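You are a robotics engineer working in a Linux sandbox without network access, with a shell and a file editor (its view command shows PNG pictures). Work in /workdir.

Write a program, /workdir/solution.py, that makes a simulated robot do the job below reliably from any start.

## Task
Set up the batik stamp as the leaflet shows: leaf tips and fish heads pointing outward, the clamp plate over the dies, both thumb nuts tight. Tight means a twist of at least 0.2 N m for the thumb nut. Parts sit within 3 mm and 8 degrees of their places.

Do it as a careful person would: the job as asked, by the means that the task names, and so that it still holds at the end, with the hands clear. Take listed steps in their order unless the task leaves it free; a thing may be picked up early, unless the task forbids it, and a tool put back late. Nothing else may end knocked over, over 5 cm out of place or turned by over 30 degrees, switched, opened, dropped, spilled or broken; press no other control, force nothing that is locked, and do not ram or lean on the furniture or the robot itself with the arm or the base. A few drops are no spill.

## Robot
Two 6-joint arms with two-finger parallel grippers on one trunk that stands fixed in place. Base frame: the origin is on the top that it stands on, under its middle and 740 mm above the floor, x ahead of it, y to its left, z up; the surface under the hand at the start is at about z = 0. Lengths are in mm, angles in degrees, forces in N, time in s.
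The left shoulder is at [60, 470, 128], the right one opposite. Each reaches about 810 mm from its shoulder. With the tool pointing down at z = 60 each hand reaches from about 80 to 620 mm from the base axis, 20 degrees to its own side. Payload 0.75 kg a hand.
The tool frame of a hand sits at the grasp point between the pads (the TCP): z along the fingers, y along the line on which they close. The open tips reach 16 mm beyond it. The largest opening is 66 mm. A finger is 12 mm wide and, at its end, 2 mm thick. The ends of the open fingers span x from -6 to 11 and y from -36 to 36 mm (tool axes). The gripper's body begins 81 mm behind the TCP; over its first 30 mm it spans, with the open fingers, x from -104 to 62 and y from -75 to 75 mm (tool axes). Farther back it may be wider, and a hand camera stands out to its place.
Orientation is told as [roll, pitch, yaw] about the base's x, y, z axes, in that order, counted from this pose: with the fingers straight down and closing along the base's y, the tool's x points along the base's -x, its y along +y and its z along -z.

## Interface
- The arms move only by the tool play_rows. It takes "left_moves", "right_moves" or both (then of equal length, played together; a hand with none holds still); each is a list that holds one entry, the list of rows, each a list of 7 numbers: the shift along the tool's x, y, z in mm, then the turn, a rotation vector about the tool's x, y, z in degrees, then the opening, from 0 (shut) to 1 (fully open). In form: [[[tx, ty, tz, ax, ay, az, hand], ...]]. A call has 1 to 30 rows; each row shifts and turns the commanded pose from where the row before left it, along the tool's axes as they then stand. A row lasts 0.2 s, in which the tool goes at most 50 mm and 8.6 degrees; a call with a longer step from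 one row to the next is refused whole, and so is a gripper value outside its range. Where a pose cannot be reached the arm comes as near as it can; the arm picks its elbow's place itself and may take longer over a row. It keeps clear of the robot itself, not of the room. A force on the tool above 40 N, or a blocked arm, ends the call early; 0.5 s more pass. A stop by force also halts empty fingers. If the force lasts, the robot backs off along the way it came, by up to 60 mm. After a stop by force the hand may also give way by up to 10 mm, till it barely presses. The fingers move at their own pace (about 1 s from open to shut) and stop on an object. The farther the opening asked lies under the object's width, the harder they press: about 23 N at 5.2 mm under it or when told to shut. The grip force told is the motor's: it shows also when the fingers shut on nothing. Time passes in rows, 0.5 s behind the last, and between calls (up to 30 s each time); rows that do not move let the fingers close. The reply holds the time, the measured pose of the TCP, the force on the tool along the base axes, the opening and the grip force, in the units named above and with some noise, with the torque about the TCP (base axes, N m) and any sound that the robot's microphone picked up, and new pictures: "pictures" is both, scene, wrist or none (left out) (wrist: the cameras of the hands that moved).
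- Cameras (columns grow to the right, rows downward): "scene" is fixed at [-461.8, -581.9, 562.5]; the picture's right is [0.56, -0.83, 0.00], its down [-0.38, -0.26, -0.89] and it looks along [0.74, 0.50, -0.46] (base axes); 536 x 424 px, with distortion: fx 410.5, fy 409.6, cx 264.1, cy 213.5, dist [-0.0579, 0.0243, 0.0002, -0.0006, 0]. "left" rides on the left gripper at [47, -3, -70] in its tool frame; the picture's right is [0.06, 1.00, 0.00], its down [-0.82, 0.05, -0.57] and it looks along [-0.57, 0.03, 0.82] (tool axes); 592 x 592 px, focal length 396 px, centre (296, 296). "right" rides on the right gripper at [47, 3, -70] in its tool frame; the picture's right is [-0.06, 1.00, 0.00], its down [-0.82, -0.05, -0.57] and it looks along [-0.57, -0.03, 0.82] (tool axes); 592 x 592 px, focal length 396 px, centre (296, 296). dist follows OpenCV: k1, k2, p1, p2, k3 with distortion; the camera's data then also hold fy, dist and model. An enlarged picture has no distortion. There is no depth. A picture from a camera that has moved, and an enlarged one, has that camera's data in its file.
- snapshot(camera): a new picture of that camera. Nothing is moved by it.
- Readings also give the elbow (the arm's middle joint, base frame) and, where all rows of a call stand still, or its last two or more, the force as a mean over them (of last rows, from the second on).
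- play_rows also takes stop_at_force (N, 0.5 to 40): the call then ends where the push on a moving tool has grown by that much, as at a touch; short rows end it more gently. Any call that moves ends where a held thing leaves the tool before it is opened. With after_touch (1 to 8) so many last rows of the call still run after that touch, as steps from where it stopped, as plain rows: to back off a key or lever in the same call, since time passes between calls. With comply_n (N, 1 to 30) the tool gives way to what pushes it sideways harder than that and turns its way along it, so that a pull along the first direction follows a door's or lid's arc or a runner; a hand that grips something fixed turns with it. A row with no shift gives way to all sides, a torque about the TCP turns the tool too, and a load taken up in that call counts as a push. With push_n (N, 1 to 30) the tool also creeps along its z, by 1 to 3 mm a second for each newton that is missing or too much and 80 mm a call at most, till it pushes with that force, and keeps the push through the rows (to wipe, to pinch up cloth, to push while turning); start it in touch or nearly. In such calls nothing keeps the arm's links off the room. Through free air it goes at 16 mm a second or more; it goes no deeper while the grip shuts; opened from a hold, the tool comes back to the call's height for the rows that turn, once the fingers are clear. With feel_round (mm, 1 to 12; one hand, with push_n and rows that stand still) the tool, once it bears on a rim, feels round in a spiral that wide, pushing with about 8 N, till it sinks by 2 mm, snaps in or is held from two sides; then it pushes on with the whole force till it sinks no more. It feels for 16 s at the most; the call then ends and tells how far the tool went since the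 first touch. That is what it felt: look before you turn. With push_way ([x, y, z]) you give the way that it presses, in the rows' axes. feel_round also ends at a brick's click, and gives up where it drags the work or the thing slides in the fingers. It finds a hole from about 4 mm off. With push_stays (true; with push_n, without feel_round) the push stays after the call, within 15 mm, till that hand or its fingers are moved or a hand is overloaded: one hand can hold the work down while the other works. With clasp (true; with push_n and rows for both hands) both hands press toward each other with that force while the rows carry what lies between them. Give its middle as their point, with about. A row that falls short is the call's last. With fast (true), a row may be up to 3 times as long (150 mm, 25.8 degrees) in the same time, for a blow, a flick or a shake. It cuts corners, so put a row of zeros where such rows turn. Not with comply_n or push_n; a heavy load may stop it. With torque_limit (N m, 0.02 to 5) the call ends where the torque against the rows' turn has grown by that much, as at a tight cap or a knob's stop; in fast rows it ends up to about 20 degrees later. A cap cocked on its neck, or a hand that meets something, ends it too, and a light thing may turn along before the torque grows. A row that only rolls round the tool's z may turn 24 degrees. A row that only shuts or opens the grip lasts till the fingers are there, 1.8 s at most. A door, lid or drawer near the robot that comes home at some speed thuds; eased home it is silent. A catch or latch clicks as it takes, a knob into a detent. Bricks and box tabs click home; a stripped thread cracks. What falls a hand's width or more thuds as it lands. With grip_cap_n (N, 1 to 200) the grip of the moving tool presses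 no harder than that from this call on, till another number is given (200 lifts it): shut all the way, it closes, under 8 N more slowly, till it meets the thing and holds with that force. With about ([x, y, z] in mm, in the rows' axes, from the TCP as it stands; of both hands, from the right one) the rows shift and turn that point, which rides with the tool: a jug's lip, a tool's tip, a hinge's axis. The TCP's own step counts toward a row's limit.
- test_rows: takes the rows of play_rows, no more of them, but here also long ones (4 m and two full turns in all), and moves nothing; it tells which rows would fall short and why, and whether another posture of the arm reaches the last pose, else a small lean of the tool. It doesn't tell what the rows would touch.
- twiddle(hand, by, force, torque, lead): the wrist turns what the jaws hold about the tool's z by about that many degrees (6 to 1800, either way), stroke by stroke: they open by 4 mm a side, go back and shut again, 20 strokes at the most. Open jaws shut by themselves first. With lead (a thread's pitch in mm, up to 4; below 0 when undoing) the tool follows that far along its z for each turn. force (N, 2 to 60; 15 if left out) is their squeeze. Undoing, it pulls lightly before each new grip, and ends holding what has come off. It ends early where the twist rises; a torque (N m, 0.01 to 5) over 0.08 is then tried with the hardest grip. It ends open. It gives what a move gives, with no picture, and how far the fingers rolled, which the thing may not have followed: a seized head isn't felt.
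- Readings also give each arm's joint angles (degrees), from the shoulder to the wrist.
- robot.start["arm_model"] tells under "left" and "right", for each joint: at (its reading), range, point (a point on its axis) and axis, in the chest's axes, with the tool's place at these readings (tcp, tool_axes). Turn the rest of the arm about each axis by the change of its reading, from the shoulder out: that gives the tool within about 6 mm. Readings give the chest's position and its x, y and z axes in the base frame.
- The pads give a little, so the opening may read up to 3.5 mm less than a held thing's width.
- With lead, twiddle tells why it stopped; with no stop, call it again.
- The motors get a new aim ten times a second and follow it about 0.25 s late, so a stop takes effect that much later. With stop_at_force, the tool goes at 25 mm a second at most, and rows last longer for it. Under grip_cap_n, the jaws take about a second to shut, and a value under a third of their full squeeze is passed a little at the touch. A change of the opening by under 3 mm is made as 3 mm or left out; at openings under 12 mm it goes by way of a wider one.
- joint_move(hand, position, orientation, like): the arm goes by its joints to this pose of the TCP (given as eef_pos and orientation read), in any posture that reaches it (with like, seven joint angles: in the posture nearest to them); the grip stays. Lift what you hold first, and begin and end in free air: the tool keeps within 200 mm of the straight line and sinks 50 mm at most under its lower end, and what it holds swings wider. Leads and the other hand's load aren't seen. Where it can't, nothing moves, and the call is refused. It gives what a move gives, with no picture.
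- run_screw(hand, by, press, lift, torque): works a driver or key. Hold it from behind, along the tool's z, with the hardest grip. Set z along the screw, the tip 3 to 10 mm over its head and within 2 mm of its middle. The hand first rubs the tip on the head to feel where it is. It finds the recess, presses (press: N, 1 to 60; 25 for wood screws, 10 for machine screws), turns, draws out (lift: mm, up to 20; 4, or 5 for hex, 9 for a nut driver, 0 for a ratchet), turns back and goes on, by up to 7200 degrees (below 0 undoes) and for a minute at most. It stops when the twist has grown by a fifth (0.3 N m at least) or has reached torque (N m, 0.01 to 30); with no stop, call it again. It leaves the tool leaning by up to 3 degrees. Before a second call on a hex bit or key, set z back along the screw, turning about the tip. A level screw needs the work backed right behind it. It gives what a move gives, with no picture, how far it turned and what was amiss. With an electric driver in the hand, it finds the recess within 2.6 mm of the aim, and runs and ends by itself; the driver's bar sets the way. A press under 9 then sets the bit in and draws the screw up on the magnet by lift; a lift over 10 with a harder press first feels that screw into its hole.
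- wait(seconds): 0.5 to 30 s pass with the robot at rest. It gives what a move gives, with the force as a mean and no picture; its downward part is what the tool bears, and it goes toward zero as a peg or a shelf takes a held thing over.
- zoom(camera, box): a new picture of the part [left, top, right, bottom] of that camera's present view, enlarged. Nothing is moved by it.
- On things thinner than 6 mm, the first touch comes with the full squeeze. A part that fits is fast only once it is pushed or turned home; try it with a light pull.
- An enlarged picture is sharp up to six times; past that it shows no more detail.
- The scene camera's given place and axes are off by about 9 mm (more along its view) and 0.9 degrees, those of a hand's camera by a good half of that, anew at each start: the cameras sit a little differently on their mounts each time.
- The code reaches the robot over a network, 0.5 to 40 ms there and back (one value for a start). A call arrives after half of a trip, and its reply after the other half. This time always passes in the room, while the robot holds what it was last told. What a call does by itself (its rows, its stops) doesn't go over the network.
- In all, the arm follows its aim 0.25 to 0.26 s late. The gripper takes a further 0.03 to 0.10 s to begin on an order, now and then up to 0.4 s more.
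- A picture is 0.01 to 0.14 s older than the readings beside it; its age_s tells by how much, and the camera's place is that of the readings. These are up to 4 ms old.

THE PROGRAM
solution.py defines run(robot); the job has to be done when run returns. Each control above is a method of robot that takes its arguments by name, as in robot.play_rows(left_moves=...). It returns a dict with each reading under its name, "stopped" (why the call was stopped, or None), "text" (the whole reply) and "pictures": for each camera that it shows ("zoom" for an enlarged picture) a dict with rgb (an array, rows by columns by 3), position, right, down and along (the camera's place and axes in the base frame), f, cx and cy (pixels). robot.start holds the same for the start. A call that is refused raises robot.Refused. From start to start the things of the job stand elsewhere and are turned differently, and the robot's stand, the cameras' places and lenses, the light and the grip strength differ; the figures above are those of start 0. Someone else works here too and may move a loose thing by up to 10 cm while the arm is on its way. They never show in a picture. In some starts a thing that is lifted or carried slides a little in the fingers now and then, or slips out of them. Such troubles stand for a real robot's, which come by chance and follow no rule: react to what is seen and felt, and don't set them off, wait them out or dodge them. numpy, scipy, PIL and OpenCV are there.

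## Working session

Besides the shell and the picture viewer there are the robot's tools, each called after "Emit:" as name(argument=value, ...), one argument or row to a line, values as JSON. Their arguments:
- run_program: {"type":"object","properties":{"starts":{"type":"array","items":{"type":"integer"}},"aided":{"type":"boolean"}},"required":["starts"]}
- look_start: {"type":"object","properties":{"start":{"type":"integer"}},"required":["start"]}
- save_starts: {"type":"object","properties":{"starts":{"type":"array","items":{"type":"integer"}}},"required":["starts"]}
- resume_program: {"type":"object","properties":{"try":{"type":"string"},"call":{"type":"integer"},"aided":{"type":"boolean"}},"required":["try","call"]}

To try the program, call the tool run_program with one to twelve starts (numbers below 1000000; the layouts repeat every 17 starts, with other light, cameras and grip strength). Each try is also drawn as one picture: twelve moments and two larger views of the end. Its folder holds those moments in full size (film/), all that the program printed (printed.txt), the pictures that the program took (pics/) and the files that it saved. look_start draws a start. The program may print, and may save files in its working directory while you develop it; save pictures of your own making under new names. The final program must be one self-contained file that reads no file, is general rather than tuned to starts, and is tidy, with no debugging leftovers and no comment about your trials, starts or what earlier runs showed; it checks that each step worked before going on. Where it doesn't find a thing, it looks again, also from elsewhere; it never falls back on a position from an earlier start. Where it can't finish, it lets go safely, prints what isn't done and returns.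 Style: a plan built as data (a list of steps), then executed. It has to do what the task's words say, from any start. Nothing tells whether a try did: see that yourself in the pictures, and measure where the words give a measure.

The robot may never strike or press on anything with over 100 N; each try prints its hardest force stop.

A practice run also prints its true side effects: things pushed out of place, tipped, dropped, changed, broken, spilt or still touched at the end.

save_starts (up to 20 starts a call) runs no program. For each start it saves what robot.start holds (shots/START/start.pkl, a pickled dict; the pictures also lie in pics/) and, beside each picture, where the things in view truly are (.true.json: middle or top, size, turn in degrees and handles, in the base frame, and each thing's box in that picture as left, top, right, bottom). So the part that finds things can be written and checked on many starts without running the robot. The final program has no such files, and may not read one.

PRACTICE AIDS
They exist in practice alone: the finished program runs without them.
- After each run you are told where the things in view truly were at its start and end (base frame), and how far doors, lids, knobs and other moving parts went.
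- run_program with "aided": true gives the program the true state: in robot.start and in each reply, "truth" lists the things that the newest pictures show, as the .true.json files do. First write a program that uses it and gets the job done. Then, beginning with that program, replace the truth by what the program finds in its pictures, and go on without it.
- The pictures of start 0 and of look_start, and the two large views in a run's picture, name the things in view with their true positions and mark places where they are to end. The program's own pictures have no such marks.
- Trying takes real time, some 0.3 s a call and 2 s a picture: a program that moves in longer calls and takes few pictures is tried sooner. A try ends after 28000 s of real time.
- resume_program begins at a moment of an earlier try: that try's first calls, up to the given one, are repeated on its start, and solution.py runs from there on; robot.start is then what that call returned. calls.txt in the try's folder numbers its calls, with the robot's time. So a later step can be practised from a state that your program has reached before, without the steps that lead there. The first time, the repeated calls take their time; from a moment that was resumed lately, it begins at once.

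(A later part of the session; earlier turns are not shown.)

```bash
cd /workdir; cat src/p2_vision.py src/p3_find.py
```

```text
# ---------------------------------------------------------------- shapes of the parts

DISC_TOP, PEG_TOP, PLATE_SEAT, STUD_TOP = 66.0, 77.0, 70.0, 85.0
DIE_HEIGHT, PLATE_THICKNESS, NUT_HEIGHT, REST_HEIGHT = 27.0, 5.0, 14.0, 12.0
PEG_ANGLES = {"flower": [0], "leaf": [0, 120, 240], "fish": [60, 180, 300]}
PEGS = {kind: [turn("z", angle) @ shift(52.0 * (kind != "flower"), 0, DISC_TOP) for angle in angles]
        for kind, angles in PEG_ANGLES.items()}
STUDS = [shift(0, y, PLATE_SEAT + PLATE_THICKNESS) for y in (-100, 100)]

# Weights on the logarithms of red, green and blue; each is high on the inner side of an edge.
BRIGHT, WARM, ORANGE, YELLOW = np.array([[1 / 3] * 3, [1, 0, -1], [1, -1, 0], [0, 1, -1]])
BODY_TINTS = {"flower": [1, -0.5, -0.5], "leaf": [-0.5, 1, -0.5], "fish": [-0.5, -0.5, 1],
              "star": [0.5, 0.5, -1]}


# Logarithms of red and of blue over green, less those of the table.
HUES = {"table": (0, 0), "grey": (0.22, 0.03), "stain": (0.5, 0.03), "plate": (0.36, -0.2),
        "block": (0.67, -0.37), "flower": (1.1, 0), "leaf": (-0.45, -0.5), "fish": (-0.2, 0.5),
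        "yellow": (0.43, -0.9)}


class Rim:
    """A closed outline, swept upward through a profile of (inset, height) pairs."""

    def __init__(self, corners, profile, tint, spacing=2.0, side=0):
        corners = np.asarray(corners, float)
        runs = np.roll(corners, -1, 0) - corners
        along = np.r_[0, np.cumsum(norm(runs, axis=1))]
        count = int(along[-1] / spacing)
        marks = (np.arange(count) + 0.5) * along[-1] / count
        index = np.searchsorted(along, marks) - 1
        ways = runs[index] / norm(runs[index], axis=1, keepdims=True)
        self.corners = corners
        self.points = corners[index] + ways * (marks - along[index])[:, None]
        self.normals = ways[:, ::-1] * [1, -1]
        self.profile, self.tint, self.side = np.array(profile, float), np.array(tint), side

    def seen_from(self, eye):
        """Points of the silhouette, with outward normals and tints; side 1 is the near side."""
        ahead = ((eye[:2] - self.points) * self.normals).sum(1)
        insets, heights = self.profile.T
        level = np.argmin((ahead[:, None] + insets) / np.maximum(eye[2] - heights, 1), 1)
        points = np.c_[self.points - self.normals * insets[level, None], heights[level]]
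        rows = np.c_[points, self.normals, np.zeros(len(points)), np.tile(self.tint, (len(points), 1))]
        return rows[ahead * self.side >= 0]


def oval(a, b=None, middle=(0, 0), count=72):
    return heading(np.arange(count) * 360 / count) * [a, b or a] + middle


def rectangle(x, y):
    return np.array([[x, y], [-x, y], [-x, -y], [x, -y]], float)


def moved(pose, corners):
    return corners @ pose[:2, :2].T + pose[:2, 3]


def disc_with_ears():
    half = np.vstack([79 * heading(np.linspace(-78.3, 78.3, 48)),
                      [10, 110] + 6 * heading(np.linspace(0, 90, 6)),
                      [-10, 110] + 6 * heading(np.linspace(90, 180, 6))])
    return np.vstack([half, -half])


def mirrored(line):
    return np.vstack([line, (np.array(line) * [1, -1])[::-1]])


def closed(corners):
    return np.vstack([corners, corners[:1]])


# Middle lines of the copper strips; tips and heads point along x.
MOTIFS = {
    "flower": [closed(moved(turn("z", a), oval(5.3, 4, (9, 0), 24))) for a in range(0, 360, 90)]
    + [closed(oval(0.65, middle=12 * heading(a), count=8)) for a in range(45, 360, 90)]
    + [closed(oval(1.45, count=12))],
    "leaf": [mirrored([[14.5, 0], [8.8, 4.1], [4.2, 7.2], [1.5, 8.2], [-1, 8.5], [-3, 8.1],
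                       [-5, 7], [-6.5, 5.5], [-8.5, 0]]), np.array([[-14.5, 0], [8, 0]]),
             mirrored([[-1, 5], [-6, 0]]), mirrored([[2.6, 3.6], [-1.2, 0]])],
    "fish": [closed(oval(10.1, 6.7, (4, 0), 24)), mirrored([[-6, 0], [-13, 6.5], [-11, 0]]),
             mirrored([[6, 5.8], [4, 0]]), mirrored([[0, 5], [-2, 0]])],
}


def motif_picture(kind):
    """The copper of a die, at 20 pixels to the mm about the pixel (400, 400)."""
    picture = np.zeros((801, 801), np.uint8)
    cv2.polylines(picture, [np.int32(np.round(line * 20 + 400)) for line in MOTIFS[kind]], False, 1, 30)
    return picture


def die_shape(kind):
    body = Rim(oval(20), [(0, 0), (0, 4.1), (3, 21.5), (4.5, 24.1)], BODY_TINTS[kind], 1.745)
    return [body, Rim(oval(15.5), [(0, 24.1)], BRIGHT - 0.5 * body.tint, 1.352, side=1)]


def motif_shape(kind):
    outlines = cv2.findContours(motif_picture(kind), cv2.RETR_EXTERNAL, cv2.CHAIN_APPROX_NONE)[0]
    return [Rim((outline[::-18, 0] - 400) / 20, [(0, 24.1), (0, DIE_HEIGHT)], WARM, 1.2)
            for outline in outlines]


def block_shape():
    rims = [Rim(disc_with_ears(), [(0, 48), (0, DISC_TOP)], ORANGE, 3.0),
            Rim(disc_with_ears(), [(0, DISC_TOP)], BRIGHT, 3.0, side=1),
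            Rim(rectangle(83, 120), [(0, 0), (0, 48)], WARM, 8.0)]
    for peg in sum(PEGS.values(), []):
        corners = moved(peg, rectangle(6, 6))
        rims.append(Rim(corners, [(0, DISC_TOP), (0, 74.8), (1.5, PEG_TOP)], YELLOW, 3.0))
    for stud in STUDS:
        rims.append(Rim(moved(stud, oval(8)), [(0, DISC_TOP), (0, PLATE_SEAT)], -ORANGE, 2.8))
    return rims


def plate_shape():
    through = [(0, 0), (0, PLATE_THICKNESS)]
    top = [(0, PLATE_THICKNESS)]
    rims = [Rim(disc_with_ears(), through, WARM, 3.0)]
    rims += [Rim(moved(peg, oval(18))[::-1], top, BRIGHT, 3.0) for peg in sum(PEGS.values(), [])]
    rims += [Rim(moved(stud, oval(3.5))[::-1], top, BRIGHT, 1.2) for stud in STUDS]
    return rims


def nut_shape():
    outline = oval(13, count=12)
    return [Rim(outline, [(0, 0), (0, NUT_HEIGHT)], YELLOW, 1.68),
            Rim(outline, [(0, NUT_HEIGHT)], BRIGHT, 1.68, side=1),
            Rim(oval(3.3)[::-1], [(0, NUT_HEIGHT)], BRIGHT, 0.86)]


SHAPES = {"block": block_shape(), "plate": plate_shape(), "nut": nut_shape(),
          **{kind: die_shape(kind) for kind in BODY_TINTS}}
MOTIF_SHAPES = {kind: motif_shape(kind) for kind in MOTIFS}

# Cross sections at both ends of a finger: z, least and greatest x, thickness.
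FINGER = np.array([(16, -2.5, 7.5, 2), (-55, -15, 26, 24)])


# ---------------------------------------------------------------- seeing

def camera_pose(picture):
    pose = shift(*picture["position"])
    axes = np.transpose([picture["right"], picture["down"], picture["along"]])
    pose[:3, :3] = Rotation.from_matrix(axes).as_matrix()
    return pose


def sample(image, pixels):
    """The image at an array of (column, row) pairs with two leading axes."""
    return cv2.remap(image, np.float32(pixels), None, cv2.INTER_LINEAR, borderMode=cv2.BORDER_CONSTANT)


@dataclass
class Match:
    """A shape laid over a picture: its pose, how well that is known, how much of it was found."""
    pose: np.ndarray
    information: np.ndarray
    found: int
    share: float


class View:
    """The newest picture from a hand's camera."""

    def __init__(self, arm):
        picture = arm.reply["pictures"][arm.side]
        self.arm, self.opening = arm, arm.opening
        self.q = arm.unchain(camera_pose(picture) @ inv(arm.lens))
        self.rgb = np.float32(picture["rgb"])
        self.logs = np.log(cv2.GaussianBlur(self.rgb, (0, 0), 0.8) + 6)
        self.focal = picture["f"]
        self.middle = np.array([picture["cx"], picture["cy"]]) - 0.5
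        self.clear = np.zeros(self.rgb.shape[:2], np.uint8)
        self.clear[4:-4, 4:-4] = 255
        for sign in (1, -1):
            corners = [(x, sign * (self.opening / 2 + out), z) for z, *span, thickness in FINGER
                       for x in span for out in (0, thickness)]
            self.hide(apply(arm.pose(), corners), 8)

    def camera(self):
        return self.arm.pose(self.q) @ self.arm.mount()

    def project(self, points):
        """Pixels of points that are given in the camera's frame."""
        return points[..., :2] / np.maximum(points[..., 2:], 1) * self.focal + self.middle

    def pixels(self, points):
        return self.project(apply(inv(self.camera()), points))

    def scale(self, point):
        """Pixels to the mm at a point."""
        return self.focal / max(apply(inv(self.camera()), [point])[0, 2], 20)

    def on_plane(self, pixel, height):
        camera = self.camera()
        ray = camera[:3, :3] @ np.r_[(pixel - self.middle) / self.focal, 1]
        return camera[:3, 3] + ray * (height - camera[2, 3]) / min(ray[2], -1e-3)

    def hide(self, points, margin=2):
        """Leaves out of account the part of the picture that these points span."""
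        hull = cv2.convexHull(np.int32(self.pixels(points)))
        cv2.fillConvexPoly(self.clear, hull, 0)
        cv2.polylines(self.clear, [hull], True, 0, 2 * margin)

    def shows(self, pixels):
        return sample(self.clear, pixels) == 255

    def hues(self):
        return self.logs[..., ::2] - self.logs[..., 1:2]

    @cached_property
    def colours(self):
        """For each pixel, the number of the nearest entry of HUES."""
        hues = self.hues() - self.arm.table_hue
        return np.argmin([((hues - np.float32(hue)) ** 2).sum(-1) for hue in HUES.values()], 0)

    def mask(self, colour):
        return (self.colours == list(HUES).index(colour)) & (self.clear > 0)

    def votes(self, colour, points):
        """1 where the points show this colour, -1 where they show another, 0 where hidden."""
        ballot = np.float32(self.clear > 0) * (2 * np.float32(self.mask(colour)) - 1)
        return sample(ballot, self.pixels(points))

    def edges(self, pixels, normals, tints, reach):
        """How far along each normal the tint falls off, and whether it does so at all."""
        offsets = np.arange(-reach - 3, reach + 4)
        lines = pixels[:, None] + normals[:, None] * offsets[:, None]
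        across = normals[:, None, ::-1] * [1, -1]
        colours = sum(sample(self.rgb, lines + k * across) for k in (-1, 0, 1)) / 3
        level = np.einsum("nmc,nc->nm", np.log(colours + 6), tints)
        windows = np.lib.stride_tricks.sliding_window_view(level, 7, 1)
        clear = self.shows(lines)
        falls = windows @ np.array([1, 1, 1, 0, -1, -1, -1]) / 3 * (clear[:, :-6] & clear[:, 6:])
        best = np.argmax(falls * (1 - 0.5 * (offsets[3:-3] / (reach + 1)) ** 2), 1)
        each = np.arange(len(best))
        window = colours[each[:, None], best[:, None] + np.arange(7)]
        outside = window[:, -2:].mean(1)
        contrast = window[:, :2].mean(1) - outside
        covered = np.einsum("nmc,nc->n", window[:, 1:-1] - outside[:, None], contrast)
        covered = covered / ((contrast ** 2).sum(1) + 1e-6) - 2.5
        return best - reach + covered, (falls[each, best] > 0.12) & (np.abs(covered) < 2)

    def fit(self, shape, guess, doubt, reaches):
        """Moves the shape from the guess onto the picture's edges.

        doubt is how far the guess may be off, in mm and degrees along the shape's axes; reaches
        are the widths of the search in pixels, round by round."""
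        to_camera, prior = inv(self.camera()), np.diag(1 / np.square(doubt))
        pose, information = guess, np.zeros((6, 6))
        for reach in reaches:
            place = to_camera @ pose
            rows = np.vstack([rim.seen_from(inv(place)[:3, 3]) for rim in shape])
            rows = rows[self.shows(self.project(apply(place, rows[:, :3]))[None])[0]]
            if len(rows) < 12:
                return Match(pose, information, 0, 0.0)
            points, tangents = rows[:, :3], np.cross(rows[:, 3:6], [0, 0, 1])
            pixels = self.project(apply(place, points))
            normals = (self.project(apply(place, points + 0.1 * tangents)) - pixels)[:, ::-1] * [1, -1]
            normals /= norm(normals, axis=1, keepdims=True) + 1e-9
            offsets, found = self.edges(pixels, normals, rows[:, 6:], reach)
            targets = (pixels * normals).sum(1) + offsets
            for scale in np.maximum(0.6, np.array([0.6, 0.3, 0.15]) * reach):
                place = to_camera @ pose
                seen = apply(place, points)
                misses = targets - (self.project(seen) * normals).sum(1)
                slopes = np.c_[normals, -(normals * seen[:, :2]).sum(1) / seen[:, 2]]
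                slopes = slopes * self.focal / seen[:, 2:] @ place[:3, :3]
                slopes = np.c_[slopes, np.radians(np.cross(points, slopes))]
                weights = found / (1 + (misses / scale) ** 2) / scale ** 2
                information = slopes.T @ (slopes * weights[:, None])
                pull = slopes.T @ (weights * misses) - prior @ to_step(inv(guess) @ pose)
                pose = pose @ to_pose(np.linalg.solve(information + prior, pull))
        good = found & (np.abs(misses) < 1.2)
        return Match(pose, information, int(good.sum()), good.mean())


# ---------------------------------------------------------------- finding things

MAP_STEP, MAP_CORNER = 5.0, np.array([-300.0, -800.0])
SIZES = {"nut": (13, NUT_HEIGHT), "plate": (79, PLATE_THICKNESS),
         **{kind: (20, DIE_HEIGHT) for kind in BODY_TINTS}}
SYMMETRY = {"nut": 30, "plate": 180, "flower": 90, "leaf": 360, "fish": 360}


@dataclass(eq=False)
class Part:
    kind: str
    pose: np.ndarray

    def corners(self):
        """Points that span the part, in its own frame."""
        outline = SHAPES[self.kind][0].points[::5]
        return np.vstack([np.c_[outline, np.full(len(outline), z)] for z in (0, SIZES[self.kind][1])])

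    def gap(self, pose):
        return norm(self.pose[:2, 3] - pose[:2, 3])


def map_points(height):
    """The points of a level grid over the table, as rows of equal y."""
    x, y = np.meshgrid(np.arange(240), np.arange(320))
    return np.dstack([MAP_CORNER[0] + MAP_STEP * x, MAP_CORNER[1] + MAP_STEP * y, height + 0 * x])


def table_hue(views):
    """The hue that most of the ground near the robot has in these views."""
    x, y = grid(np.arange(100, 450, 10), np.arange(-450, 450, 10))
    hues = []
    for view in views:
        pixels = view.pixels(np.c_[x, y, 0 * x][None])
        hues.append(sample(view.hues(), pixels)[view.shows(pixels)])
    hues = np.vstack(hues)
    cells, counts = np.unique(np.round(hues / 0.04), axis=0, return_counts=True)
    return np.median(hues[norm(hues - 0.04 * cells[np.argmax(counts)], axis=1) < 0.07], 0)


def find_outline(view, kind, base):
    """Looks all over the view for the block or the plate, with its underside at the height base."""
    rims = SHAPES[kind][:8 if kind == "plate" else 1]
    votes = view.votes(kind, map_points(base + rims[0].profile[-1, 1]))
    half, best, guess = 28, -np.inf, None
    for yaw in range(-90, 90, 6):
        outlines = [np.int32(16 * (moved(turn("z", yaw), rim.corners) / MAP_STEP + half)) for rim in rims]
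        stencil = np.zeros((2 * half + 1,) * 2, np.float32)
        cv2.polylines(stencil, outlines[:1], True, -1, 7, shift=4)
        cv2.fillPoly(stencil, outlines[:1], 1, shift=4)
        cv2.fillPoly(stencil, outlines[1:], 0, shift=4)
        _, score, _, corner = cv2.minMaxLoc(cv2.matchTemplate(votes, stencil, cv2.TM_CCORR))
        if score > best:
            best, guess = score, upright(*(MAP_CORNER + MAP_STEP * (np.array(corner) + half)), base, yaw)
    match = view.fit(SHAPES[kind], guess, [15] * 3 + [4] * 3, [25, 12, 6, 3, 2])
    return match if match.found > 120 and match.share > 0.55 else None


def blobs(view, colour):
    """Middle and radius, in pixels, of each patch of a colour."""
    mask = cv2.morphologyEx(np.uint8(view.mask(colour)), cv2.MORPH_CLOSE, np.ones((3, 3)))
    outlines = cv2.findContours(mask, cv2.RETR_EXTERNAL, cv2.CHAIN_APPROX_SIMPLE)[0]
    return [cv2.minEnclosingCircle(outline) for outline in outlines if cv2.contourArea(outline) > 40]


def turn_to_motif(view, kind, pose):
    """The die's pose, turned so that its copper strips lie over those in the picture."""
    x, y = grid(*[np.arange(-14.5, 15, 0.5)] * 2)
    x, y = x[np.hypot(x, y) < 14.8], y[np.hypot(x, y) < 14.8]
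    stencil = np.float32(motif_picture(kind)[np.int32(400 + 20 * y), np.int32(400 + 20 * x)])
    copper = np.minimum(view.logs @ np.float32(ORANGE), view.logs @ np.float32(YELLOW))
    poses = pose @ turn("z", np.arange(-SYMMETRY[kind] / 2, SYMMETRY[kind] / 2, 2))
    seen = sample(copper, view.pixels(apply(poses, np.c_[x, y, 0 * x + DIE_HEIGHT - 0.5])))
    return poses[np.argmax(seen @ (stencil - stencil.mean()) / (seen.std(1) + 1e-6))]


def fit_round(view, kind, guess, doubt):
    """The pose of a die or a nut that lies near the guess, or None.

    doubt is how far the guess may be off: sideways, in height and in lean."""
    aside, up, lean = doubt
    shape, scale = SHAPES[kind], view.scale(guess[:3, 3])
    reaches = np.int32(np.ceil(np.r_[np.array([1, 0.55, 0.28]) * max(aside, up) * scale, 2, 2]))
    match = view.fit(shape, guess, [aside, aside, up / 4, lean / 4, lean / 4, 0.01], reaches)
    doubt = [aside, aside, up, lean, lean, 5]
    if kind == "nut":
        match = max((view.fit(shape, match.pose @ turn("z", yaw), doubt, reaches[2:])
                     for yaw in (-10, 0, 10)), key=lambda match: np.trace(match.information))
    elif kind in MOTIFS and match.found > 20:
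        pose = turn_to_motif(view, kind, match.pose)
        match = view.fit(shape + MOTIF_SHAPES[kind], pose, doubt, reaches[1:])
    return match.pose if match.found > 42 and match.share > 0.45 else None


def find_round(view, floor, ground):
    """The dies and nuts that stand at the height floor, with the colour ground around them."""
    parts = []
    for kind in [*BODY_TINTS, "nut"]:
        radius, height = SIZES[kind]
        for pixel, size in blobs(view, kind if kind in HUES else "yellow"):
            point = view.on_plane(np.array(pixel), floor + height / 3)
            if view.scale(point) < 0.8 or not 0.7 < size / view.scale(point) / radius < 1.45:
                continue
            pose = fit_round(view, kind, upright(*point[:2], floor), (7, 0.3, 0.3))
            if pose is None or any(part.gap(pose) < 20 for part in parts):
                continue
            around = view.votes(ground, apply(pose, np.c_[oval(radius + 14), np.zeros(72)])[None])
            if (around > 0).sum() > 0.4 * (around != 0).sum():
                parts.append(Part(kind, pose))
    return parts


def calibrate(arms, sightings, block):
    """Fits the arms' errors, and gives the block's pose, so that all sightings of it agree.

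    A sighting is a view, the block's pose in that camera, and how well that is known."""
    noise = np.diag([0.1] * 3 + [0.04] * 3) ** 2
    groups = []
    for arm in arms:
        views, poses, information = zip(*[each for each in sightings if each[0].arm is arm])
        weights = np.linalg.cholesky(inv(4 * inv(np.array(information) + 1e-6 * np.eye(6)) + noise))
        groups.append((arm, np.array([view.q for view in views]), inv(np.array(poses)), weights))

    def misses(values):
        rows = [values[3:]]
        for (arm, postures, seen, weights), errors in zip(groups, np.split(values[3:], len(arms))):
            arm.errors = errors * ERROR_SIZE
            expected = inv(arm.pose(postures) @ arm.mount()) @ upright(*values[:2], 0, values[2])
            rows.append((to_step(seen @ expected)[:, None] @ weights).ravel())
        return np.concatenate(rows)

    first = np.r_[block[:2, 3], yaw_of(block), np.zeros(len(arms) * len(ERROR_SIZE))]
    values = least_squares(misses, least_squares(misses, first).x, loss="soft_l1", f_scale=2).x
    misses(values)
    return upright(*values[:2], 0, values[2])
```

```bash
cd /workdir; cat src/p4_bench.py
```

```text
# ---------------------------------------------------------------- keeping clear

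# The hand behind its fingers, as spheres in the tool's frame: x, y, z, radius.
HAND_BODY = np.array([(0, y, -95, 24) for y in (-54, -18, 18, 54)]
                     + [(42, 0, -90, 25), (-35, 0, -122, 36), (-78, 0, -122, 36), (0, 0, -150, 42)])
ROUTE_ROOM, LEAFLET_LEAN, LEAFLET_HEIGHT = 25.0, 0.25, 270.0


def hand_spheres(opening):
    spheres = [(x, sign * (opening + thickness) / 2, z, thickness / 2)
               for z, least, most, thickness in FINGER[0] + np.outer([0, .1, .22, .38, .6, .85],
                                                                     FINGER[1] - FINGER[0])
               for x in (least + thickness / 2, most - thickness / 2) for sign in (1, -1)]
    return np.vstack([spheres, HAND_BODY])


def prism(pose, top, radius=0.0, half_x=0.0, half_y=0.0):
    """An upright obstacle: a rectangle grown by a radius, from the table up to top."""
    return [*pose[:2, 3], yaw_of(pose), half_x, half_y, radius, pose[2, 3] + top]


def distance_to(prisms, points):
    """From each point to the nearest of the prisms; below zero inside."""
    x, y, yaw, half_x, half_y, radius, top = np.float32(prisms).T
    cosine, sine = np.float32(heading(yaw)).T
    points = np.float32(points)
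    dx, dy, above = points[..., :1] - x, points[..., 1:2] - y, points[..., 2:] - top
    beside = np.hypot(np.maximum(np.abs(dx * cosine + dy * sine) - half_x, 0),
                      np.maximum(np.abs(dy * cosine - dx * sine) - half_y, 0)) - radius
    outside = np.hypot(np.maximum(beside, 0), np.maximum(above, 0))
    return (outside + np.minimum(np.maximum(beside, above), 0)).min(-1)


def within_limits(q):
    return ((q > JOINT_LOW) & (q < JOINT_HIGH)).all(-1)


def through(postures):
    """A finely divided path through these postures."""
    legs = [np.linspace(a, b, 2 + int(np.abs((b - a) * [1, 1, 1, 0.5, 0.5, 0.3]).max() / 1.5))[1:]
            for a, b in zip(postures, postures[1:]) if np.abs(b - a).max() > 0.01]
    return np.vstack([postures[0], *legs, postures[-1]])


class Bench:
    """What is known to stand on the table, and the ways between it."""

    def __init__(self, arms):
        self.block, self.rest = None, None
        self.loose, self.fitted = [], []
        self.open_ground = np.full(map_points(0).shape[:2], 1000, np.float32)
        self.fixtures = [prism(shift(), 45, 52), prism(shift(), 112, 35)]
        self.fixtures += [prism(shift(-x), top, 24, 14) for x, top in ((15, 190), (40, 260), (65, 340))]
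        self.fixtures += [prism(shift(*arm.shoulder[:2]), top, radius)
                          for arm in arms for top, radius in ((22, 112), (82, 77), (170, 52))]

    def map_ground(self, views):
        """Takes every large stretch ahead that no view shows as bare table for a tall obstacle."""
        points = map_points(0)
        unseen = np.all([view.votes("table", points) < 0.5 for view in views], 0)
        unseen &= (points[..., 0] > 250) & (distance_to(self.prisms(), points) > 25)
        disc = cv2.getStructuringElement(cv2.MORPH_ELLIPSE, (9, 9))
        tall = cv2.morphologyEx(np.uint8(unseen), cv2.MORPH_OPEN, disc)
        self.open_ground = MAP_STEP * (cv2.distanceTransform(1 - tall, cv2.DIST_L2, 5)
                                       - cv2.distanceTransform(tall, cv2.DIST_L2, 5))

    def notice(self, view):
        """Brings the list of loose parts up to date with a view."""
        self.loose = [part for part in self.loose if part.kind == "plate" or view.votes(
            "table", apply(part.pose, np.c_[oval(9, count=8), np.full(8, 8)])[None]).mean() < 0.8]
        seen = [part for part in find_round(view, 0, "table")
                if distance_to(self.prisms(parts=[]), part.pose[:3, 3]) > 8]
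        self.loose = [old for old in self.loose if all(old.gap(new.pose) > 24 for new in seen)] + seen
        return seen

    def prisms(self, parts=None, block=True):
        prisms = list(self.fixtures)
        if block and self.block is not None:
            prisms += [prism(self.block, 48, 0, 83, 120), prism(self.block, 12, 0, 14, 146),
                       prism(self.block, DISC_TOP, 79), prism(self.block, DISC_TOP, 0, 16, 116)]
            prisms += [prism(self.block @ peg, PEG_TOP - DISC_TOP, 8) for peg in sum(PEGS.values(), [])]
            prisms += [prism(self.block @ stud, STUD_TOP - stud[2, 3], 4) for stud in STUDS]
        for part in self.loose + self.fitted if parts is None else parts:
            radius, height = SIZES[part.kind]
            prisms.append(prism(part.pose, height, radius - 2 * (part.kind in BODY_TINTS)))
            if part.kind == "plate":
                prisms.append(prism(part.pose, height, 0, 16, 116))
        if self.rest is not None:
            prisms.append(prism(self.rest, REST_HEIGHT, 0, 55, 65))
        return prisms

    def room(self, arm, postures, spheres, prisms):
        """For each posture, the least gap between the arm and what stands on the table."""
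        elbow, wrist, _ = arm.chain(postures)
        forearm = [(1 - share) * wrist[:, :3, 3] + share * elbow[:, :3, 3] for share in (0, 0.2, 0.4)]
        points = np.concatenate([apply(arm.pose(postures), spheres[:, :3]), np.stack(forearm, 1)], 1)
        ground = sample(self.open_ground, (points[..., :2] - MAP_CORNER) / MAP_STEP)
        leaflet = np.maximum(ground + LEAFLET_LEAN * points[..., 2], points[..., 2] - LEAFLET_HEIGHT)
        gaps = np.minimum(distance_to(prisms, points), leaflet)
        return (gaps - np.r_[spheres[:, 3], 42, 42, 42]).min(1)

    def route(self, arm, goal):
        """The shortest of some simple ways to a posture that keeps clear of everything."""
        spheres = np.vstack([hand_spheres(arm.jaws), arm.load])
        prisms = self.prisms() + [prism(shift(), 0, 3000)]
        ends = np.array([arm.q, goal])
        places, end_room = arm.pose(ends)[:, :3, 3], self.room(arm, ends, spheres, prisms)

        def stops(q):
            raised = arm.solve(shift(z=np.array([40, 80, 130, 200])) @ arm.pose(q))
            leaning = q - np.outer([9, 18, 30], np.eye(6)[1])
            return [q, *(stop for stop in [*raised, *leaning] if within_limits(stop))]

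        ways = []
        for a, b in product(stops(arm.q), stops(goal)):
            for between in ([], [np.r_[b[0], a[1:5], b[5]]], [np.r_[a[0], b[1:5], a[5]]]):
                way = np.array([arm.q, a, *between, b, goal])
                ways.append((norm(np.diff(way, axis=0) * [1, 1, 1, 0.5, 1, 0.2], axis=1).sum(), way))
        best, best_path = -np.inf, None
        for _, way in sorted(ways, key=lambda each: each[0]):
            path = through(way)
            away = norm(arm.pose(path)[:, None, :3, 3] - places, axis=-1)
            needed = np.minimum(ROUTE_ROOM, (end_room - 3 + 0.25 * away).min(1))
            spare = (self.room(arm, path, spheres, prisms) - needed).min()
            if spare > best:
                best, best_path = spare, path
            if best >= 0:
                break
        if best < -12:
            raise Trouble(f"the {arm.side} arm finds no clear way")
        return best_path


# ---------------------------------------------------------------- choosing grips

WIDTHS = {"nut": 25.0, "plate": 32.0, **{kind: 34.0 for kind in MOTIFS}}
JAW_PLAY, APPROACH = 16.0, 45.0


def grips(kind, tilts):
    """Poses of the tool in the frame of a part that it holds, and the tilt of each."""
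    if kind == "plate":
        yaw, tilt = grid([0, 180], tilts)
        spot, pad = turn("z", yaw) @ upright(0, -98, 2.5, 90), shift(2.5, 0, 10.5)
    elif kind == "nut":
        yaw, tilt = grid(np.arange(15, 360, 30), tilts)
        spot, pad = upright(0, 0, 9, yaw), shift(0, 0, 11)
    else:
        yaw, tilt = grid(np.arange(0, 360, 15), tilts)
        spot, pad = upright(0, 0, 14, yaw), shift(2.5, 0, 10)
    return spot @ turn("y", 180 + tilt) @ inv(pad), tilt


def strain(arm, poses):
    """How awkward the arm is at these poses and over them; infinite where it can't reach."""
    total = 0
    for q in (arm.solve(poses), arm.solve(shift(z=25) @ poses)):
        spare = np.minimum(q - JOINT_LOW, JOINT_HIGH - q)
        total = total + (np.maximum(0, [15, 15, 30, 15, 15, 35] - spare) ** 2).sum(-1) / 100
        total = np.where((spare > [3, 3, 3, 3, 3, 10]).all(-1), total, np.inf)
    return total


@dataclass
class Move:
    """One arm takes a part with a grip and brings it to a goal."""
    cost: float
    arm: Arm
    grip: np.ndarray
    goal: np.ndarray


def plan_move(bench, arms, part, goals, tilts):
    """The easiest way to take the part to one of the goals, or None."""
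    options, tilt = grips(part.kind, tilts)
    others = [other for other in bench.loose + bench.fitted if other is not part]
    at_pick = bench.prisms(others)
    at_goal = bench.prisms([other for other in others if other.kind != "plate"], block=False)

    def cost(arm, pose, opening, prisms):
        costs = strain(arm, pose @ options)
        able = np.isfinite(costs)
        if able.any():
            room = bench.room(arm, arm.solve(pose @ options[able]), hand_spheres(opening), prisms)
            costs[able] += np.where(room > 2, np.maximum(0, 18 - room) ** 2 / 12, np.inf)
        return costs

    moves = []
    for arm in arms:
        picks = cost(arm, part.pose, WIDTHS[part.kind] + JAW_PLAY, at_pick) + 0.25 * np.abs(tilt)
        for goal in goals if np.isfinite(picks).any() else []:
            for yaw in range(0, 360, SYMMETRY[part.kind]):
                turned = goal @ turn("z", yaw)
                costs = picks + cost(arm, turned, WIDTHS[part.kind] + 4, at_goal if goal[2, 3] > 30 else at_pick)
                moves.append(Move(costs.min(), arm, options[np.argmin(costs)], turned))
    return min((move for move in moves if np.isfinite(move.cost)), key=lambda move: move.cost, default=None)
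```

```bash
cd /workdir; cat src/p5_job.py src/tail_dev.py
```

```text
# ---------------------------------------------------------------- the job

SURVEY_STATIONS = [(230, 280), (330, 90), (130, 190), (380, 340)]
SURVEY_ROLLS = [150, 90, 30, -30, -90, -150]
# Roll of the wrist, distance and lean of the tool for the calibrating views of the block.
BLOCK_VIEWS = [(-140, 200, 15), (-100, 240, -8), (-60, 170, 0), (-20, 190, 32), (20, 260, 10),
               (60, 170, 0), (100, 240, -8), (140, 200, 20)]
TILTS = [0, -10, 10, -20, 20]
COUNTS = {"flower": 1, "leaf": 3, "fish": 3, "plate": 1, "nut": 2}


class Job:
    def __init__(self, robot):
        self.arms = [Arm(robot, side) for side in ("left", "right")]
        self.bench = Bench(self.arms)
        self.held = None

    # ---- getting about

    def station(self, arm, x, y):
        """The posture high over a point on the arm's own side."""
        return arm.solve(upright(x, np.copysign(y, arm.shoulder[1]), 290) @ FINGERS_DOWN)

    def park(self, arm):
        posture = self.station(arm, 280, 420)
        if np.abs(arm.q - posture)[:3].max() > 4:
            arm.follow(self.bench.route(arm, posture))

    def go(self, arm, posture, pace=1.0):
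        for other in self.arms:
            if other is not arm:
                self.park(other)
        arm.follow(self.bench.route(arm, posture), pace)

    def look_at(self, arm, target, roll, distance, lean):
        """A view of the target from about this side and distance, or None if out of reach."""
        leans = lean + np.arange(0, 45, 5.0)
        tools = turn("z", bearing(target - arm.shoulder)) @ turn("y", 180 - leans) @ turn("z", roll)
        sight = apply(turn("y", -14), [(0, 0, distance)])[0] + arm.lens[:3, 3]
        postures = arm.solve(shift(*target) @ tools @ shift(*-sight))
        room = self.bench.room(arm, postures, hand_spheres(FULL_OPENING), self.bench.prisms())
        able = within_limits(postures) & (postures[:, 2] > 26) & (room > ROUTE_ROOM)
        if not able.any():
            return None
        arm.jaws = FULL_OPENING
        self.go(arm, postures[np.argmax(able)])
        return arm.look()

    def survey(self, station):
        views = []
        for arm in self.arms:
            arm.jaws = FULL_OPENING
            for roll in SURVEY_ROLLS:
                self.go(arm, np.r_[self.station(arm, *station)[:5], roll])
                views.append(arm.look())
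        return views

    # ---- getting to know the table

    def get_bearings(self):
        """Finds the block and calibrates both arms and their cameras on it."""
        bench, views, sightings = self.bench, [], []

        def sight_block(view):
            match = view and find_outline(view, "block", 0)
            if match:
                bench.block = match.pose if bench.block is None else bench.block
                sightings.append((view, inv(view.camera()) @ match.pose, match.information))

        def sighted(times):
            return all(sum(each[0].arm is arm for each in sightings) >= times for arm in self.arms)

        self.clear_hands()
        for station in SURVEY_STATIONS:
            new = self.survey(station)
            views += new
            for arm in self.arms:
                arm.table_hue = table_hue([view for view in views if view.arm is arm])
            for view in new:
                sight_block(view)
            if sighted(1):
                break
        else:
            raise Trouble("the block was not found")
        bench.block = calibrate(self.arms, sightings, bench.block)
        self.take_stock(views)
        for arm, (roll, distance, lean) in product(self.arms, BLOCK_VIEWS):
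            view = self.look_at(arm, bench.block[:3, 3] + [0, 0, DISC_TOP], roll, distance, lean)
            sight_block(view)
        if not sighted(5):
            raise Trouble("the block was seen too seldom to calibrate the arms")
        bench.block = calibrate(self.arms, sightings, bench.block)
        self.take_stock(views)

    def take_stock(self, views):
        for view in views:
            self.bench.notice(view)
        if not self.fitted("plate"):
            self.notice_plate(views)
        self.bench.map_ground(views)

    def notice_plate(self, views):
        matches = [match for view in views if (match := find_outline(view, "plate", REST_HEIGHT))]
        if matches:
            pose = max(matches, key=lambda match: np.trace(match.information)).pose
            self.bench.loose = [part for part in self.bench.loose if part.kind != "plate"]
            self.bench.loose.append(Part("plate", pose))
            self.bench.rest = upright(*pose[:2, 3], 0, yaw_of(pose))
            return self.bench.loose[-1:]
        return []

    def fitted(self, kind):
        return [part for part in self.bench.fitted if part.kind == kind]

    def loose(self, kind):
        """The loose parts of a kind; the table is searched again where there is none."""
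        for station in [*SURVEY_STATIONS, None]:
            parts = [part for part in self.bench.loose if part.kind == kind]
            if parts:
                return parts
            if station is None:
                raise Trouble(f"no loose {kind} was found")
            self.take_stock(self.survey(station))

    def free_places(self, kind):
        places = PEGS.get(kind) or (STUDS if kind == "nut" else [shift(z=PLATE_SEAT)])
        places = [self.bench.block @ place for place in places]
        return [place for place in places if all(part.gap(place) > 10 for part in self.fitted(kind))]

    # ---- taking parts

    def plan_relay(self, part, goals, tilts):
        """A move to a free spot of the table from which a goal can be reached."""
        spots = upright(*grid(np.arange(40, 500, 20), np.arange(-400, 401, 20)))
        others = self.bench.prisms([other for other in self.bench.loose if other is not part])
        ground = sample(self.bench.open_ground, ((spots[:, :2, 3] - MAP_CORNER) / MAP_STEP)[None])[0]
        spots = spots[(distance_to(others, spots[:, :3, 3]) > 45) & (ground > 70)]
        way = sum(norm(spots[:, :2, 3] - end[:2, 3], axis=1) ** 2 for end in (part.pose, goals[0]))
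        options = []
        for spot in spots[np.argsort(way)]:
            onward = plan_move(self.bench, self.arms, Part(part.kind, spot), goals, tilts)
            there = onward and plan_move(self.bench, self.arms, part, [spot], TILTS)
            if there:
                options.append((onward.cost + there.cost, there))
            if len(options) == 12:
                break
        if not options:
            raise Trouble(f"the {part.kind} is out of reach")
        return min(options, key=lambda option: option[0])[1]

    def take(self, kind, tilts):
        """Picks up a loose part, and gives the move that it was picked up for."""
        bench, goals = self.bench, self.free_places(kind)
        for _ in range(8):
            part = max(self.loose(kind), key=lambda part: abs(part.pose[1, 3] - bench.block[1, 3]))
            move = plan_move(bench, self.arms, part, goals, tilts) or self.plan_relay(part, goals, tilts)
            arm = move.arm
            arm.jaws = FULL_OPENING
            self.go(arm, arm.solve(shift(z=APPROACH) @ part.pose @ move.grip).clip(JOINT_LOW, JOINT_HIGH))
            view = arm.look()
            seen = self.notice_plate([view]) if kind == "plate" else bench.notice(view)
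            seen = [new for new in seen if new.kind == kind and new.gap(part.pose) < 10]
            if part in bench.loose:
                bench.loose.remove(part)
            if not seen:
                continue
            part, turned = seen[0], wrap(yaw_of(seen[0].pose) - yaw_of(part.pose), SYMMETRY[kind])
            if abs(turned) < 16:
                part.pose = part.pose @ turn("z", 0)
                break
        else:
            raise Trouble(f"the {kind} was never where it had been seen")
        return part, move

    def grasp(self, part, move):
        arm = move.arm
        now = inv(arm.pose()) @ part.pose
        spin = wrap(yaw_of(move.grip @ now), 360)
        part.pose = part.pose @ turn("z", -SYMMETRY[part.kind] * round(spin / SYMMETRY[part.kind]))
        pose = part.pose @ move.grip
        arm.jaws = WIDTHS[part.kind] + JAW_PLAY
        arm.hover(pose, 10, 1.2)
        arm.sink(pose[2, 3], 1)
        arm.set_jaws(0)
        self.bench.loose.remove(part)
        self.held = Part(part.kind, inv(arm.pose()) @ part.pose)
        arm.glide(shift(z=35) @ pose)
        self.check_hold(arm)

    def check_hold(self, arm):
        """Measures how the held part sits in the fingers, and gives how far it has slid."""
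        held, view = self.held, arm.look()
        if arm.opening < WIDTHS[held.kind] - 8:
            raise Trouble(f"the {held.kind} is not in the fingers")
        guess = arm.pose() @ held.pose
        if held.kind == "plate":
            match = view.fit(SHAPES["plate"], guess, [4] * 6, [25, 12, 6, 3, 2])
            pose = match.pose if match.share > 0.4 else None
        else:
            pose = fit_round(view, held.kind, guess, (4, 4, 4))
            if pose is not None:
                spin = yaw_of(inv(guess) @ pose)
                pose = pose @ turn("z", wrap(spin, SYMMETRY[held.kind]) - spin)
        if pose is None:
            raise Trouble(f"the {held.kind} is not seen in the fingers")
        held.pose = inv(arm.pose()) @ pose
        arm.load = np.pad(apply(held.pose, held.corners()), [(0, 0), (0, 1)])
        note("hold", held.kind, arm.opening, to_step(inv(guess) @ pose), held.pose[:3, 3])
        return np.abs(to_step(inv(guess) @ pose)).max()

    def carry(self, arm, goal, over, entry, gap, near):
        """Brings the held part to rest gap above where it enters its place, entry above the goal."""
        posture = arm.solve(shift(z=over) @ goal @ inv(self.held.pose))
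        self.go(arm, posture.clip(JOINT_LOW, JOINT_HIGH), 0.7)
        self.check_hold(arm)
        for _ in range(4):
            hold = self.held.pose
            off = arm.hover(shift(z=entry) @ goal @ inv(hold), gap, near, hold[:3, 3])
            note("hover", off)
            if self.check_hold(arm) < 1.5:
                break

    def let_go(self, arm):
        arm.set_jaws(WIDTHS[self.held.kind] + 8)
        self.held, arm.load = None, np.zeros((0, 4))
        arm.glide(shift(z=APPROACH) @ arm.pose())

    def fetch(self, kind, tilts):
        """Gets a part into a hand that can bring it to a free place, setting it down between if need be."""
        for _ in range(3):
            part, move = self.take(kind, tilts)
            self.grasp(part, move)
            if move.goal[2, 3] > 30:
                return move.arm, move.goal
            arm = move.arm
            self.carry(arm, move.goal, 35, 0, 10, 2)
            arm.sink(0, 2, self.held.pose[:3, 3])
            self.let_go(arm)
            self.bench.loose.append(Part(kind, move.goal))
        raise Trouble(f"the {kind} could not be brought within reach")

    # ---- fitting parts

    def fit_die(self, kind):
        arm, goal = self.fetch(kind, TILTS)
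        self.carry(arm, goal, 42, 10, 8, 1.0)
        point = self.held.pose[:3, 3]
        left = arm.sink(DISC_TOP, 3, point)
        note("sunk", left, to_step(inv(goal) @ arm.pose() @ self.held.pose), arm.force)
        self.let_go(arm)
        arm.jaws = FULL_OPENING
        pose = fit_round(arm.look(), kind, goal, (3, 4, 4))
        note("die", kind, None if pose is None else to_step(inv(goal) @ pose))
        self.bench.fitted.append(Part(kind, goal))

    def fit_plate(self):
        arm, goal = self.fetch("plate", TILTS)
        self.carry(arm, goal, 50, 18, 14, 0.7)
        left = arm.sink(PLATE_SEAT, 3, self.held.pose[:3, 3])
        note("sunk", left, to_step(inv(goal) @ arm.pose() @ self.held.pose), arm.force)
        self.let_go(arm)
        match = arm.look().fit(SHAPES["plate"], goal, [4] * 6, [25, 12, 6, 3, 2])
        note("plate", to_step(inv(goal) @ match.pose), match.share)
        self.bench.fitted.append(Part("plate", goal))

    def fit_nut(self):
        arm, goal = self.fetch("nut", [0])
        self.carry(arm, goal, 40, 10, 8, 0.5)
        left = arm.sink(STUD_TOP - 2, 2, self.held.pose[:3, 3])
        note("sunk", left, to_step(inv(goal) @ arm.pose() @ self.held.pose), arm.force)
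        for _ in range(3):
            reply = arm.call("twiddle", hand=arm.side, by=720, force=15, torque=0.3, lead=1.5)
            note("twiddle", reply["stopped"], reply["text"][:400], to_step(inv(goal) @ arm.pose() @ self.held.pose))
            arm.aim = arm.q - sag(arm.q)
            arm.jaws = arm.opening
            arm.look()
            if reply["stopped"]:
                break
        self.let_go(arm)
        pose = fit_round(arm.look(), "nut", goal, (3, 4, 4))
        note("nut", None if pose is None else to_step(inv(goal) @ pose))
        self.bench.fitted.append(Part("nut", goal))

    def clear_hands(self):
        for arm in self.arms:
            self.park(arm)


PLAN = [("get the bearings", Job.get_bearings, ()),
        ("flower die", Job.fit_die, ("flower",)),
        *[("leaf die", Job.fit_die, ("leaf",))] * 3,
        *[("fish die", Job.fit_die, ("fish",))] * 3,
        ("clamp plate", Job.fit_plate, ()),
        *[("thumb nut", Job.fit_nut, ())] * 2,
        ("hands clear", Job.clear_hands, ())]


def run(robot):
    job = Job(robot)
    for name, step, arguments in PLAN:
        note("STEP", name)
        step(job, *arguments)


import pickle, time, traceback
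np.set_printoptions(precision=2, suppress=True, linewidth=200)
LOG, NOTES = [], []
def note(*a):
    line = '%d ' % (len(LOG) - 1) + ' '.join(('%.2f' % x) if isinstance(x, (float, np.floating)) else str(x) for x in a)
    NOTES.append(line)
class Spy:
    def __init__(s, robot):
        s.robot, s.start, s.Refused = robot, robot.start, robot.Refused
        LOG.append(('start', {}, robot.start))
    def __getattr__(s, name):
        def f(**kw):
            try:
                r = getattr(s.robot, name)(**kw)
            except s.Refused as e:
                LOG.append((name, kw, 'refused ' + str(e))); raise
            LOG.append((name, kw, r))
            if r.get('stopped'): note('STOP', name, r['stopped'])
            return r
        return f
JOBS = []
_init = Job.__init__
def _keep(s, robot):
    _init(s, robot); JOBS.append(s)
Job.__init__ = _keep
_run = run
def run(robot):
    try:
        _run(Spy(robot))
    except Exception:
        note(traceback.format_exc()); print(traceback.format_exc()[-600:])
    finally:
        pickle.dump(LOG, open('log.pkl', 'wb'))
        j = JOBS[0]
        pickle.dump(dict(block=j.bench.block, arms={a.side: (a.errors, getattr(a, 'table_hue', None)) for a in j.arms}, ground=j.bench.open_ground), open('state.pkl', 'wb'))
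        open('notes.txt', 'w').write('\n'.join(NOTES) + '\n')
        print('calls', len(LOG), 'cpu', round(time.process_time()))
```

```bash
cd /workdir; cat dev/h.py dev/tr.py dev/v1.py build.sh; ls runs/016_start21; tail -30 runs/016_start21/notes.txt | cut -c1-900
```

```text
import pickle,sys,time,os,numpy as np,cv2
from PIL import Image
_src=''.join(open('/workdir/src/'+f).read() for f in sorted(os.listdir('/workdir/src')) if f.startswith('p') and f.endswith('.py'))
open('/tmp/lib_all.py','w').write(_src)
sys.path.insert(0,'/tmp')
from lib_all import *
import lib_all as LIB
np.set_printoptions(precision=2,suppress=True,linewidth=200)
class Fake:
    class Refused(Exception):pass
    def __init__(s,start): s.start=start
def load(path):
    L=pickle.load(open(path+'/log.pkl','rb'))
    rb=Fake(L[0][2]);arms={s:Arm(rb,s) for s in('left','right')}
    views=[]
    for i,(n,k,r) in enumerate(L):
        if i==0 or isinstance(r,str): continue
        for s in arms:
            if s in r.get('pictures',{}):
                arms[s].take_reading(r);v=View(arms[s]);v.tag=k.get('tag');v.truth=r.get('truth',[]);v.i=i;views.append(v)
    return L,arms,views
def truths(L):
    out=[]
    for n,k,r in L:
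        if isinstance(r,str):continue
        for t in r.get('truth',[]):
            if not any(o['name']==t['name'] and o['centre']==t['centre'] for o in out): out.append(t)
    return out
def tpose(t):
    c=t['centre'];z=t['foot_top_z'][0]
    if t['name']=='stamp block': z=0
    return upright(c[0],c[1],z,t['yaw']+90)
def draw(v,items,scale=2,mask=False,base=None):
    im=np.uint8(v.rgb) if base is None else base
    if mask: im=im.copy();im[v.clear==0]=im[v.clear==0]//2+[60,0,60]
    im=cv2.resize(im,None,fx=scale,fy=scale,interpolation=cv2.INTER_CUBIC).copy()
    for shape,pose,c in items:
        place=inv(v.camera())@pose
        rows=np.vstack([r.seen_from(inv(place)[:3,3]) for r in shape])
        for u,w in v.project(apply(place,rows[:,:3])):
            if abs(u)<5000 and abs(w)<5000: cv2.circle(im,(int(round((u+.5)*scale-.5)),int(round((w+.5)*scale-.5))),1,c,-1)
    return im
def crop(im,v,p,half,scale=2):
    u,w=((v.pixels(np.array([p]))[0]+.5)*scale).astype(int);h=half*scale
    im=cv2.copyMakeBorder(im,h,h,h,h,cv2.BORDER_CONSTANT)
    u=np.clip(u,0,592*scale);w=np.clip(w,0,592*scale)
    return im[w:w+2*h,u:u+2*h]
def tile(ims,cols,out):
    h=max(i.shape[0] for i in ims);w=max(i.shape[1] for i in ims);rows=(len(ims)+cols-1)//cols
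    M=np.zeros((h*rows,w*cols,3),np.uint8)
    for k,i in enumerate(ims): M[(k//cols)*h:(k//cols)*h+i.shape[0],(k%cols)*w:(k%cols)*w+i.shape[1]]=i
    Image.fromarray(M).save(out)
STARTS=[21,22,23,25,28,30,32,33]
def loadcal(st):
    L,arms,views=load('/workdir/runs/013_start%d'%st)
    Bf,E=pickle.load(open('/workdir/dev/cal.pkl','rb'))[st]
    for s in arms: arms[s].errors=E[s]
    T=truths(L);B=tpose([t for t in T if t['name']=='stamp block'][0])
    K={'flower die':'flower','leaf die':'leaf','fish die':'fish','star die':'star','thumb nut':'nut','clamp plate':'plate','stamp block':'block'}
    things=[(K[t['name']],Bf@inv(B)@tpose(t)) for t in T if t['name'] in K]
    return arms,views,Bf,things
from h import *
def loadrun(path):
    path=path if path.startswith('/') else '/workdir/runs/'+path
    L=pickle.load(open(path+'/log.pkl','rb'));S=pickle.load(open(path+'/state.pkl','rb'))
    rb=Fake(L[0][2]);arms={s:Arm(rb,s) for s in('left','right')}
    for s,A in arms.items(): A.errors,A.table_hue=S['arms'][s]
    return L,arms,S
def view_at(L,arms,i):
    r=L[i][2];s=[s for s in arms if s in r['pictures']][0];arms[s].take_reading(r);return View(arms[s])
if __name__=='__main__':
    L,arms,S=loadrun(sys.argv[1]);a=int(sys.argv[2]);b=int(sys.argv[3]) if len(sys.argv)>3 else len(L)
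    for i in range(a,min(b,len(L))):
        n,k,r=L[i]
        s=k.get('hand') or ('left' if 'left_moves' in k else 'right')
        if isinstance(r,str): print(i,r,np.array(k[s+'_moves'][0])[:3]);continue
        A=arms[s];A.take_reading(r)
        print(i,n[:5],s[0],len(k.get(s+'_moves',[[]])[0]),'t%.0f'%r['clock'],np.round(A.pose()[:3,3],1),np.round(A.q,1),'o',A.opening,'F',A.force,'P' if r.get('pictures') else '',r['stopped'] or '',r.get('sound',''))
def draw_edges(v,shape,pose,scale=2,reach=2,mask=True):
    im=draw(v,[],scale,mask)
    place=inv(v.camera())@pose
    rows=np.vstack([r.seen_from(inv(place)[:3,3]) for r in shape])
    px=v.project(apply(place,rows[:,:3]));tg=np.cross(rows[:,3:6],[0,0,1])
    n=(v.project(apply(place,rows[:,:3]+.1*tg))-px)[:,::-1]*[1,-1];n/=norm(n,axis=1,keepdims=True)+1e-9
    off,ok=v.edges(px,n,rows[:,6:],reach)
    for p,o,k in zip(px,off,ok):
        if abs(p).max()<3000: cv2.circle(im,tuple(np.int32(np.round((p+.5)*scale-.5))),2,(0,255,0) if k and abs(o)<1.2 else (255,255,0) if k else (255,0,0),-1)
    return im
from tr import *
L,arms,S=loadrun('015_start21');ims=[]
for i,kind in((72,'flower'),(88,'flower'),(101,'leaf'),(93,'flower'),(95,'leaf'),(64,'flower')):
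    if not L[i][2].get('pictures'): print(i,'none');continue
    v=view_at(L,arms,i);A=v.arm
    T=A.pose();p=apply(T,[(2.5,0,10)])[0];g=upright(p[0],p[1],p[2]-14)
    if A.opening>40: g=upright(p[0],p[1],66 if i==93 else 0);p=g[:3,3]+[0,0,14]
    sc=v.scale(p);rs=np.int32(np.ceil(np.r_[np.array([4,2.2,1.1])*sc,2,2]))
    m=v.fit(SHAPES[kind],g,[4,4,1,1,1,.01],rs)
    P,score=turn_to_motif(v,kind,m.pose);print(score)
    sh=SHAPES[kind]+MOTIF_SHAPES[kind]
    m=v.fit(sh,P,[4,4,4,4,4,4],rs[1:])
    print(m.found,m.share,to_step(inv(P)@m.pose),np.sqrt(np.diag(inv(m.information+np.eye(6)*1e-3))),m.pose[:3,3],lean_of(m.pose))
    ims.append(crop(draw_edges(v,sh,m.pose,3),v,p,110,3))
tile(ims,3,'/tmp/m.png')
#!/bin/sh
cd /workdir
cat src/p[0-9]_*.py "$@" > solution.py
python -m py_compile solution.py && rm -rf __pycache__
calls.txt
film
film.png
log.pkl
notes.txt
pics
printed.txt
solution.py
state.pkl
left_orientation: [-1.7, -1.3, -1.5]
left_ft_force: [-0.3, -0.1, 0.1]
left_mean force: [0.16, 0.02, 0.01]
left_ft_torque: [-0.01, -0.01, -0.02]
left_opening: 65.6
left_gripper_force: 0.0
left_joint angles: [12.6, -24.3, 0.0, 101.6, 1.5, 101.1, 11.4]
left_elbow: [-6.9, 485.0, 426.0]
right_eef_pos: [273.8, -192.2, 91.1]
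right_orientation: [0.4, -1.5,  [  -4.31    2.81   -4.19   -6.78   -0.79 -138.78]
256 nut None
256 STEP thumb nut
266 hold nut 24.30 [ 2.34  0.31 -2.35 -0.87 -1.89 -0.19] [-2.    0.67 21.36]
268 Traceback (most recent call last):
  File "solution.py", line 1214, in run
    _run(Spy(robot))
    ~~~~^^^^^^^^^^^^
  File "solution.py", line 1183, in run
    step(job, *arguments)
    ~~~~^^^^^^^^^^^^^^^^^
  File "solution.py", line 1149, in fit_nut
    self.carry(arm, goal, 40, 10, 8, 0.5)
    ~~~~~~~~~~^^^^^^^^^^^^^^^^^^^^^^^^^^^
  File "solution.py", line 1096, in carry
    self.check_hold(arm)
    ~~~~~~~~~~~~~~~^^^^^
  File "solution.py", line 1086, in check_hold
    raise Trouble(f"the {held.kind} is not seen in the fingers")
<run_path>.Trouble: the nut is not seen in the fingers
```

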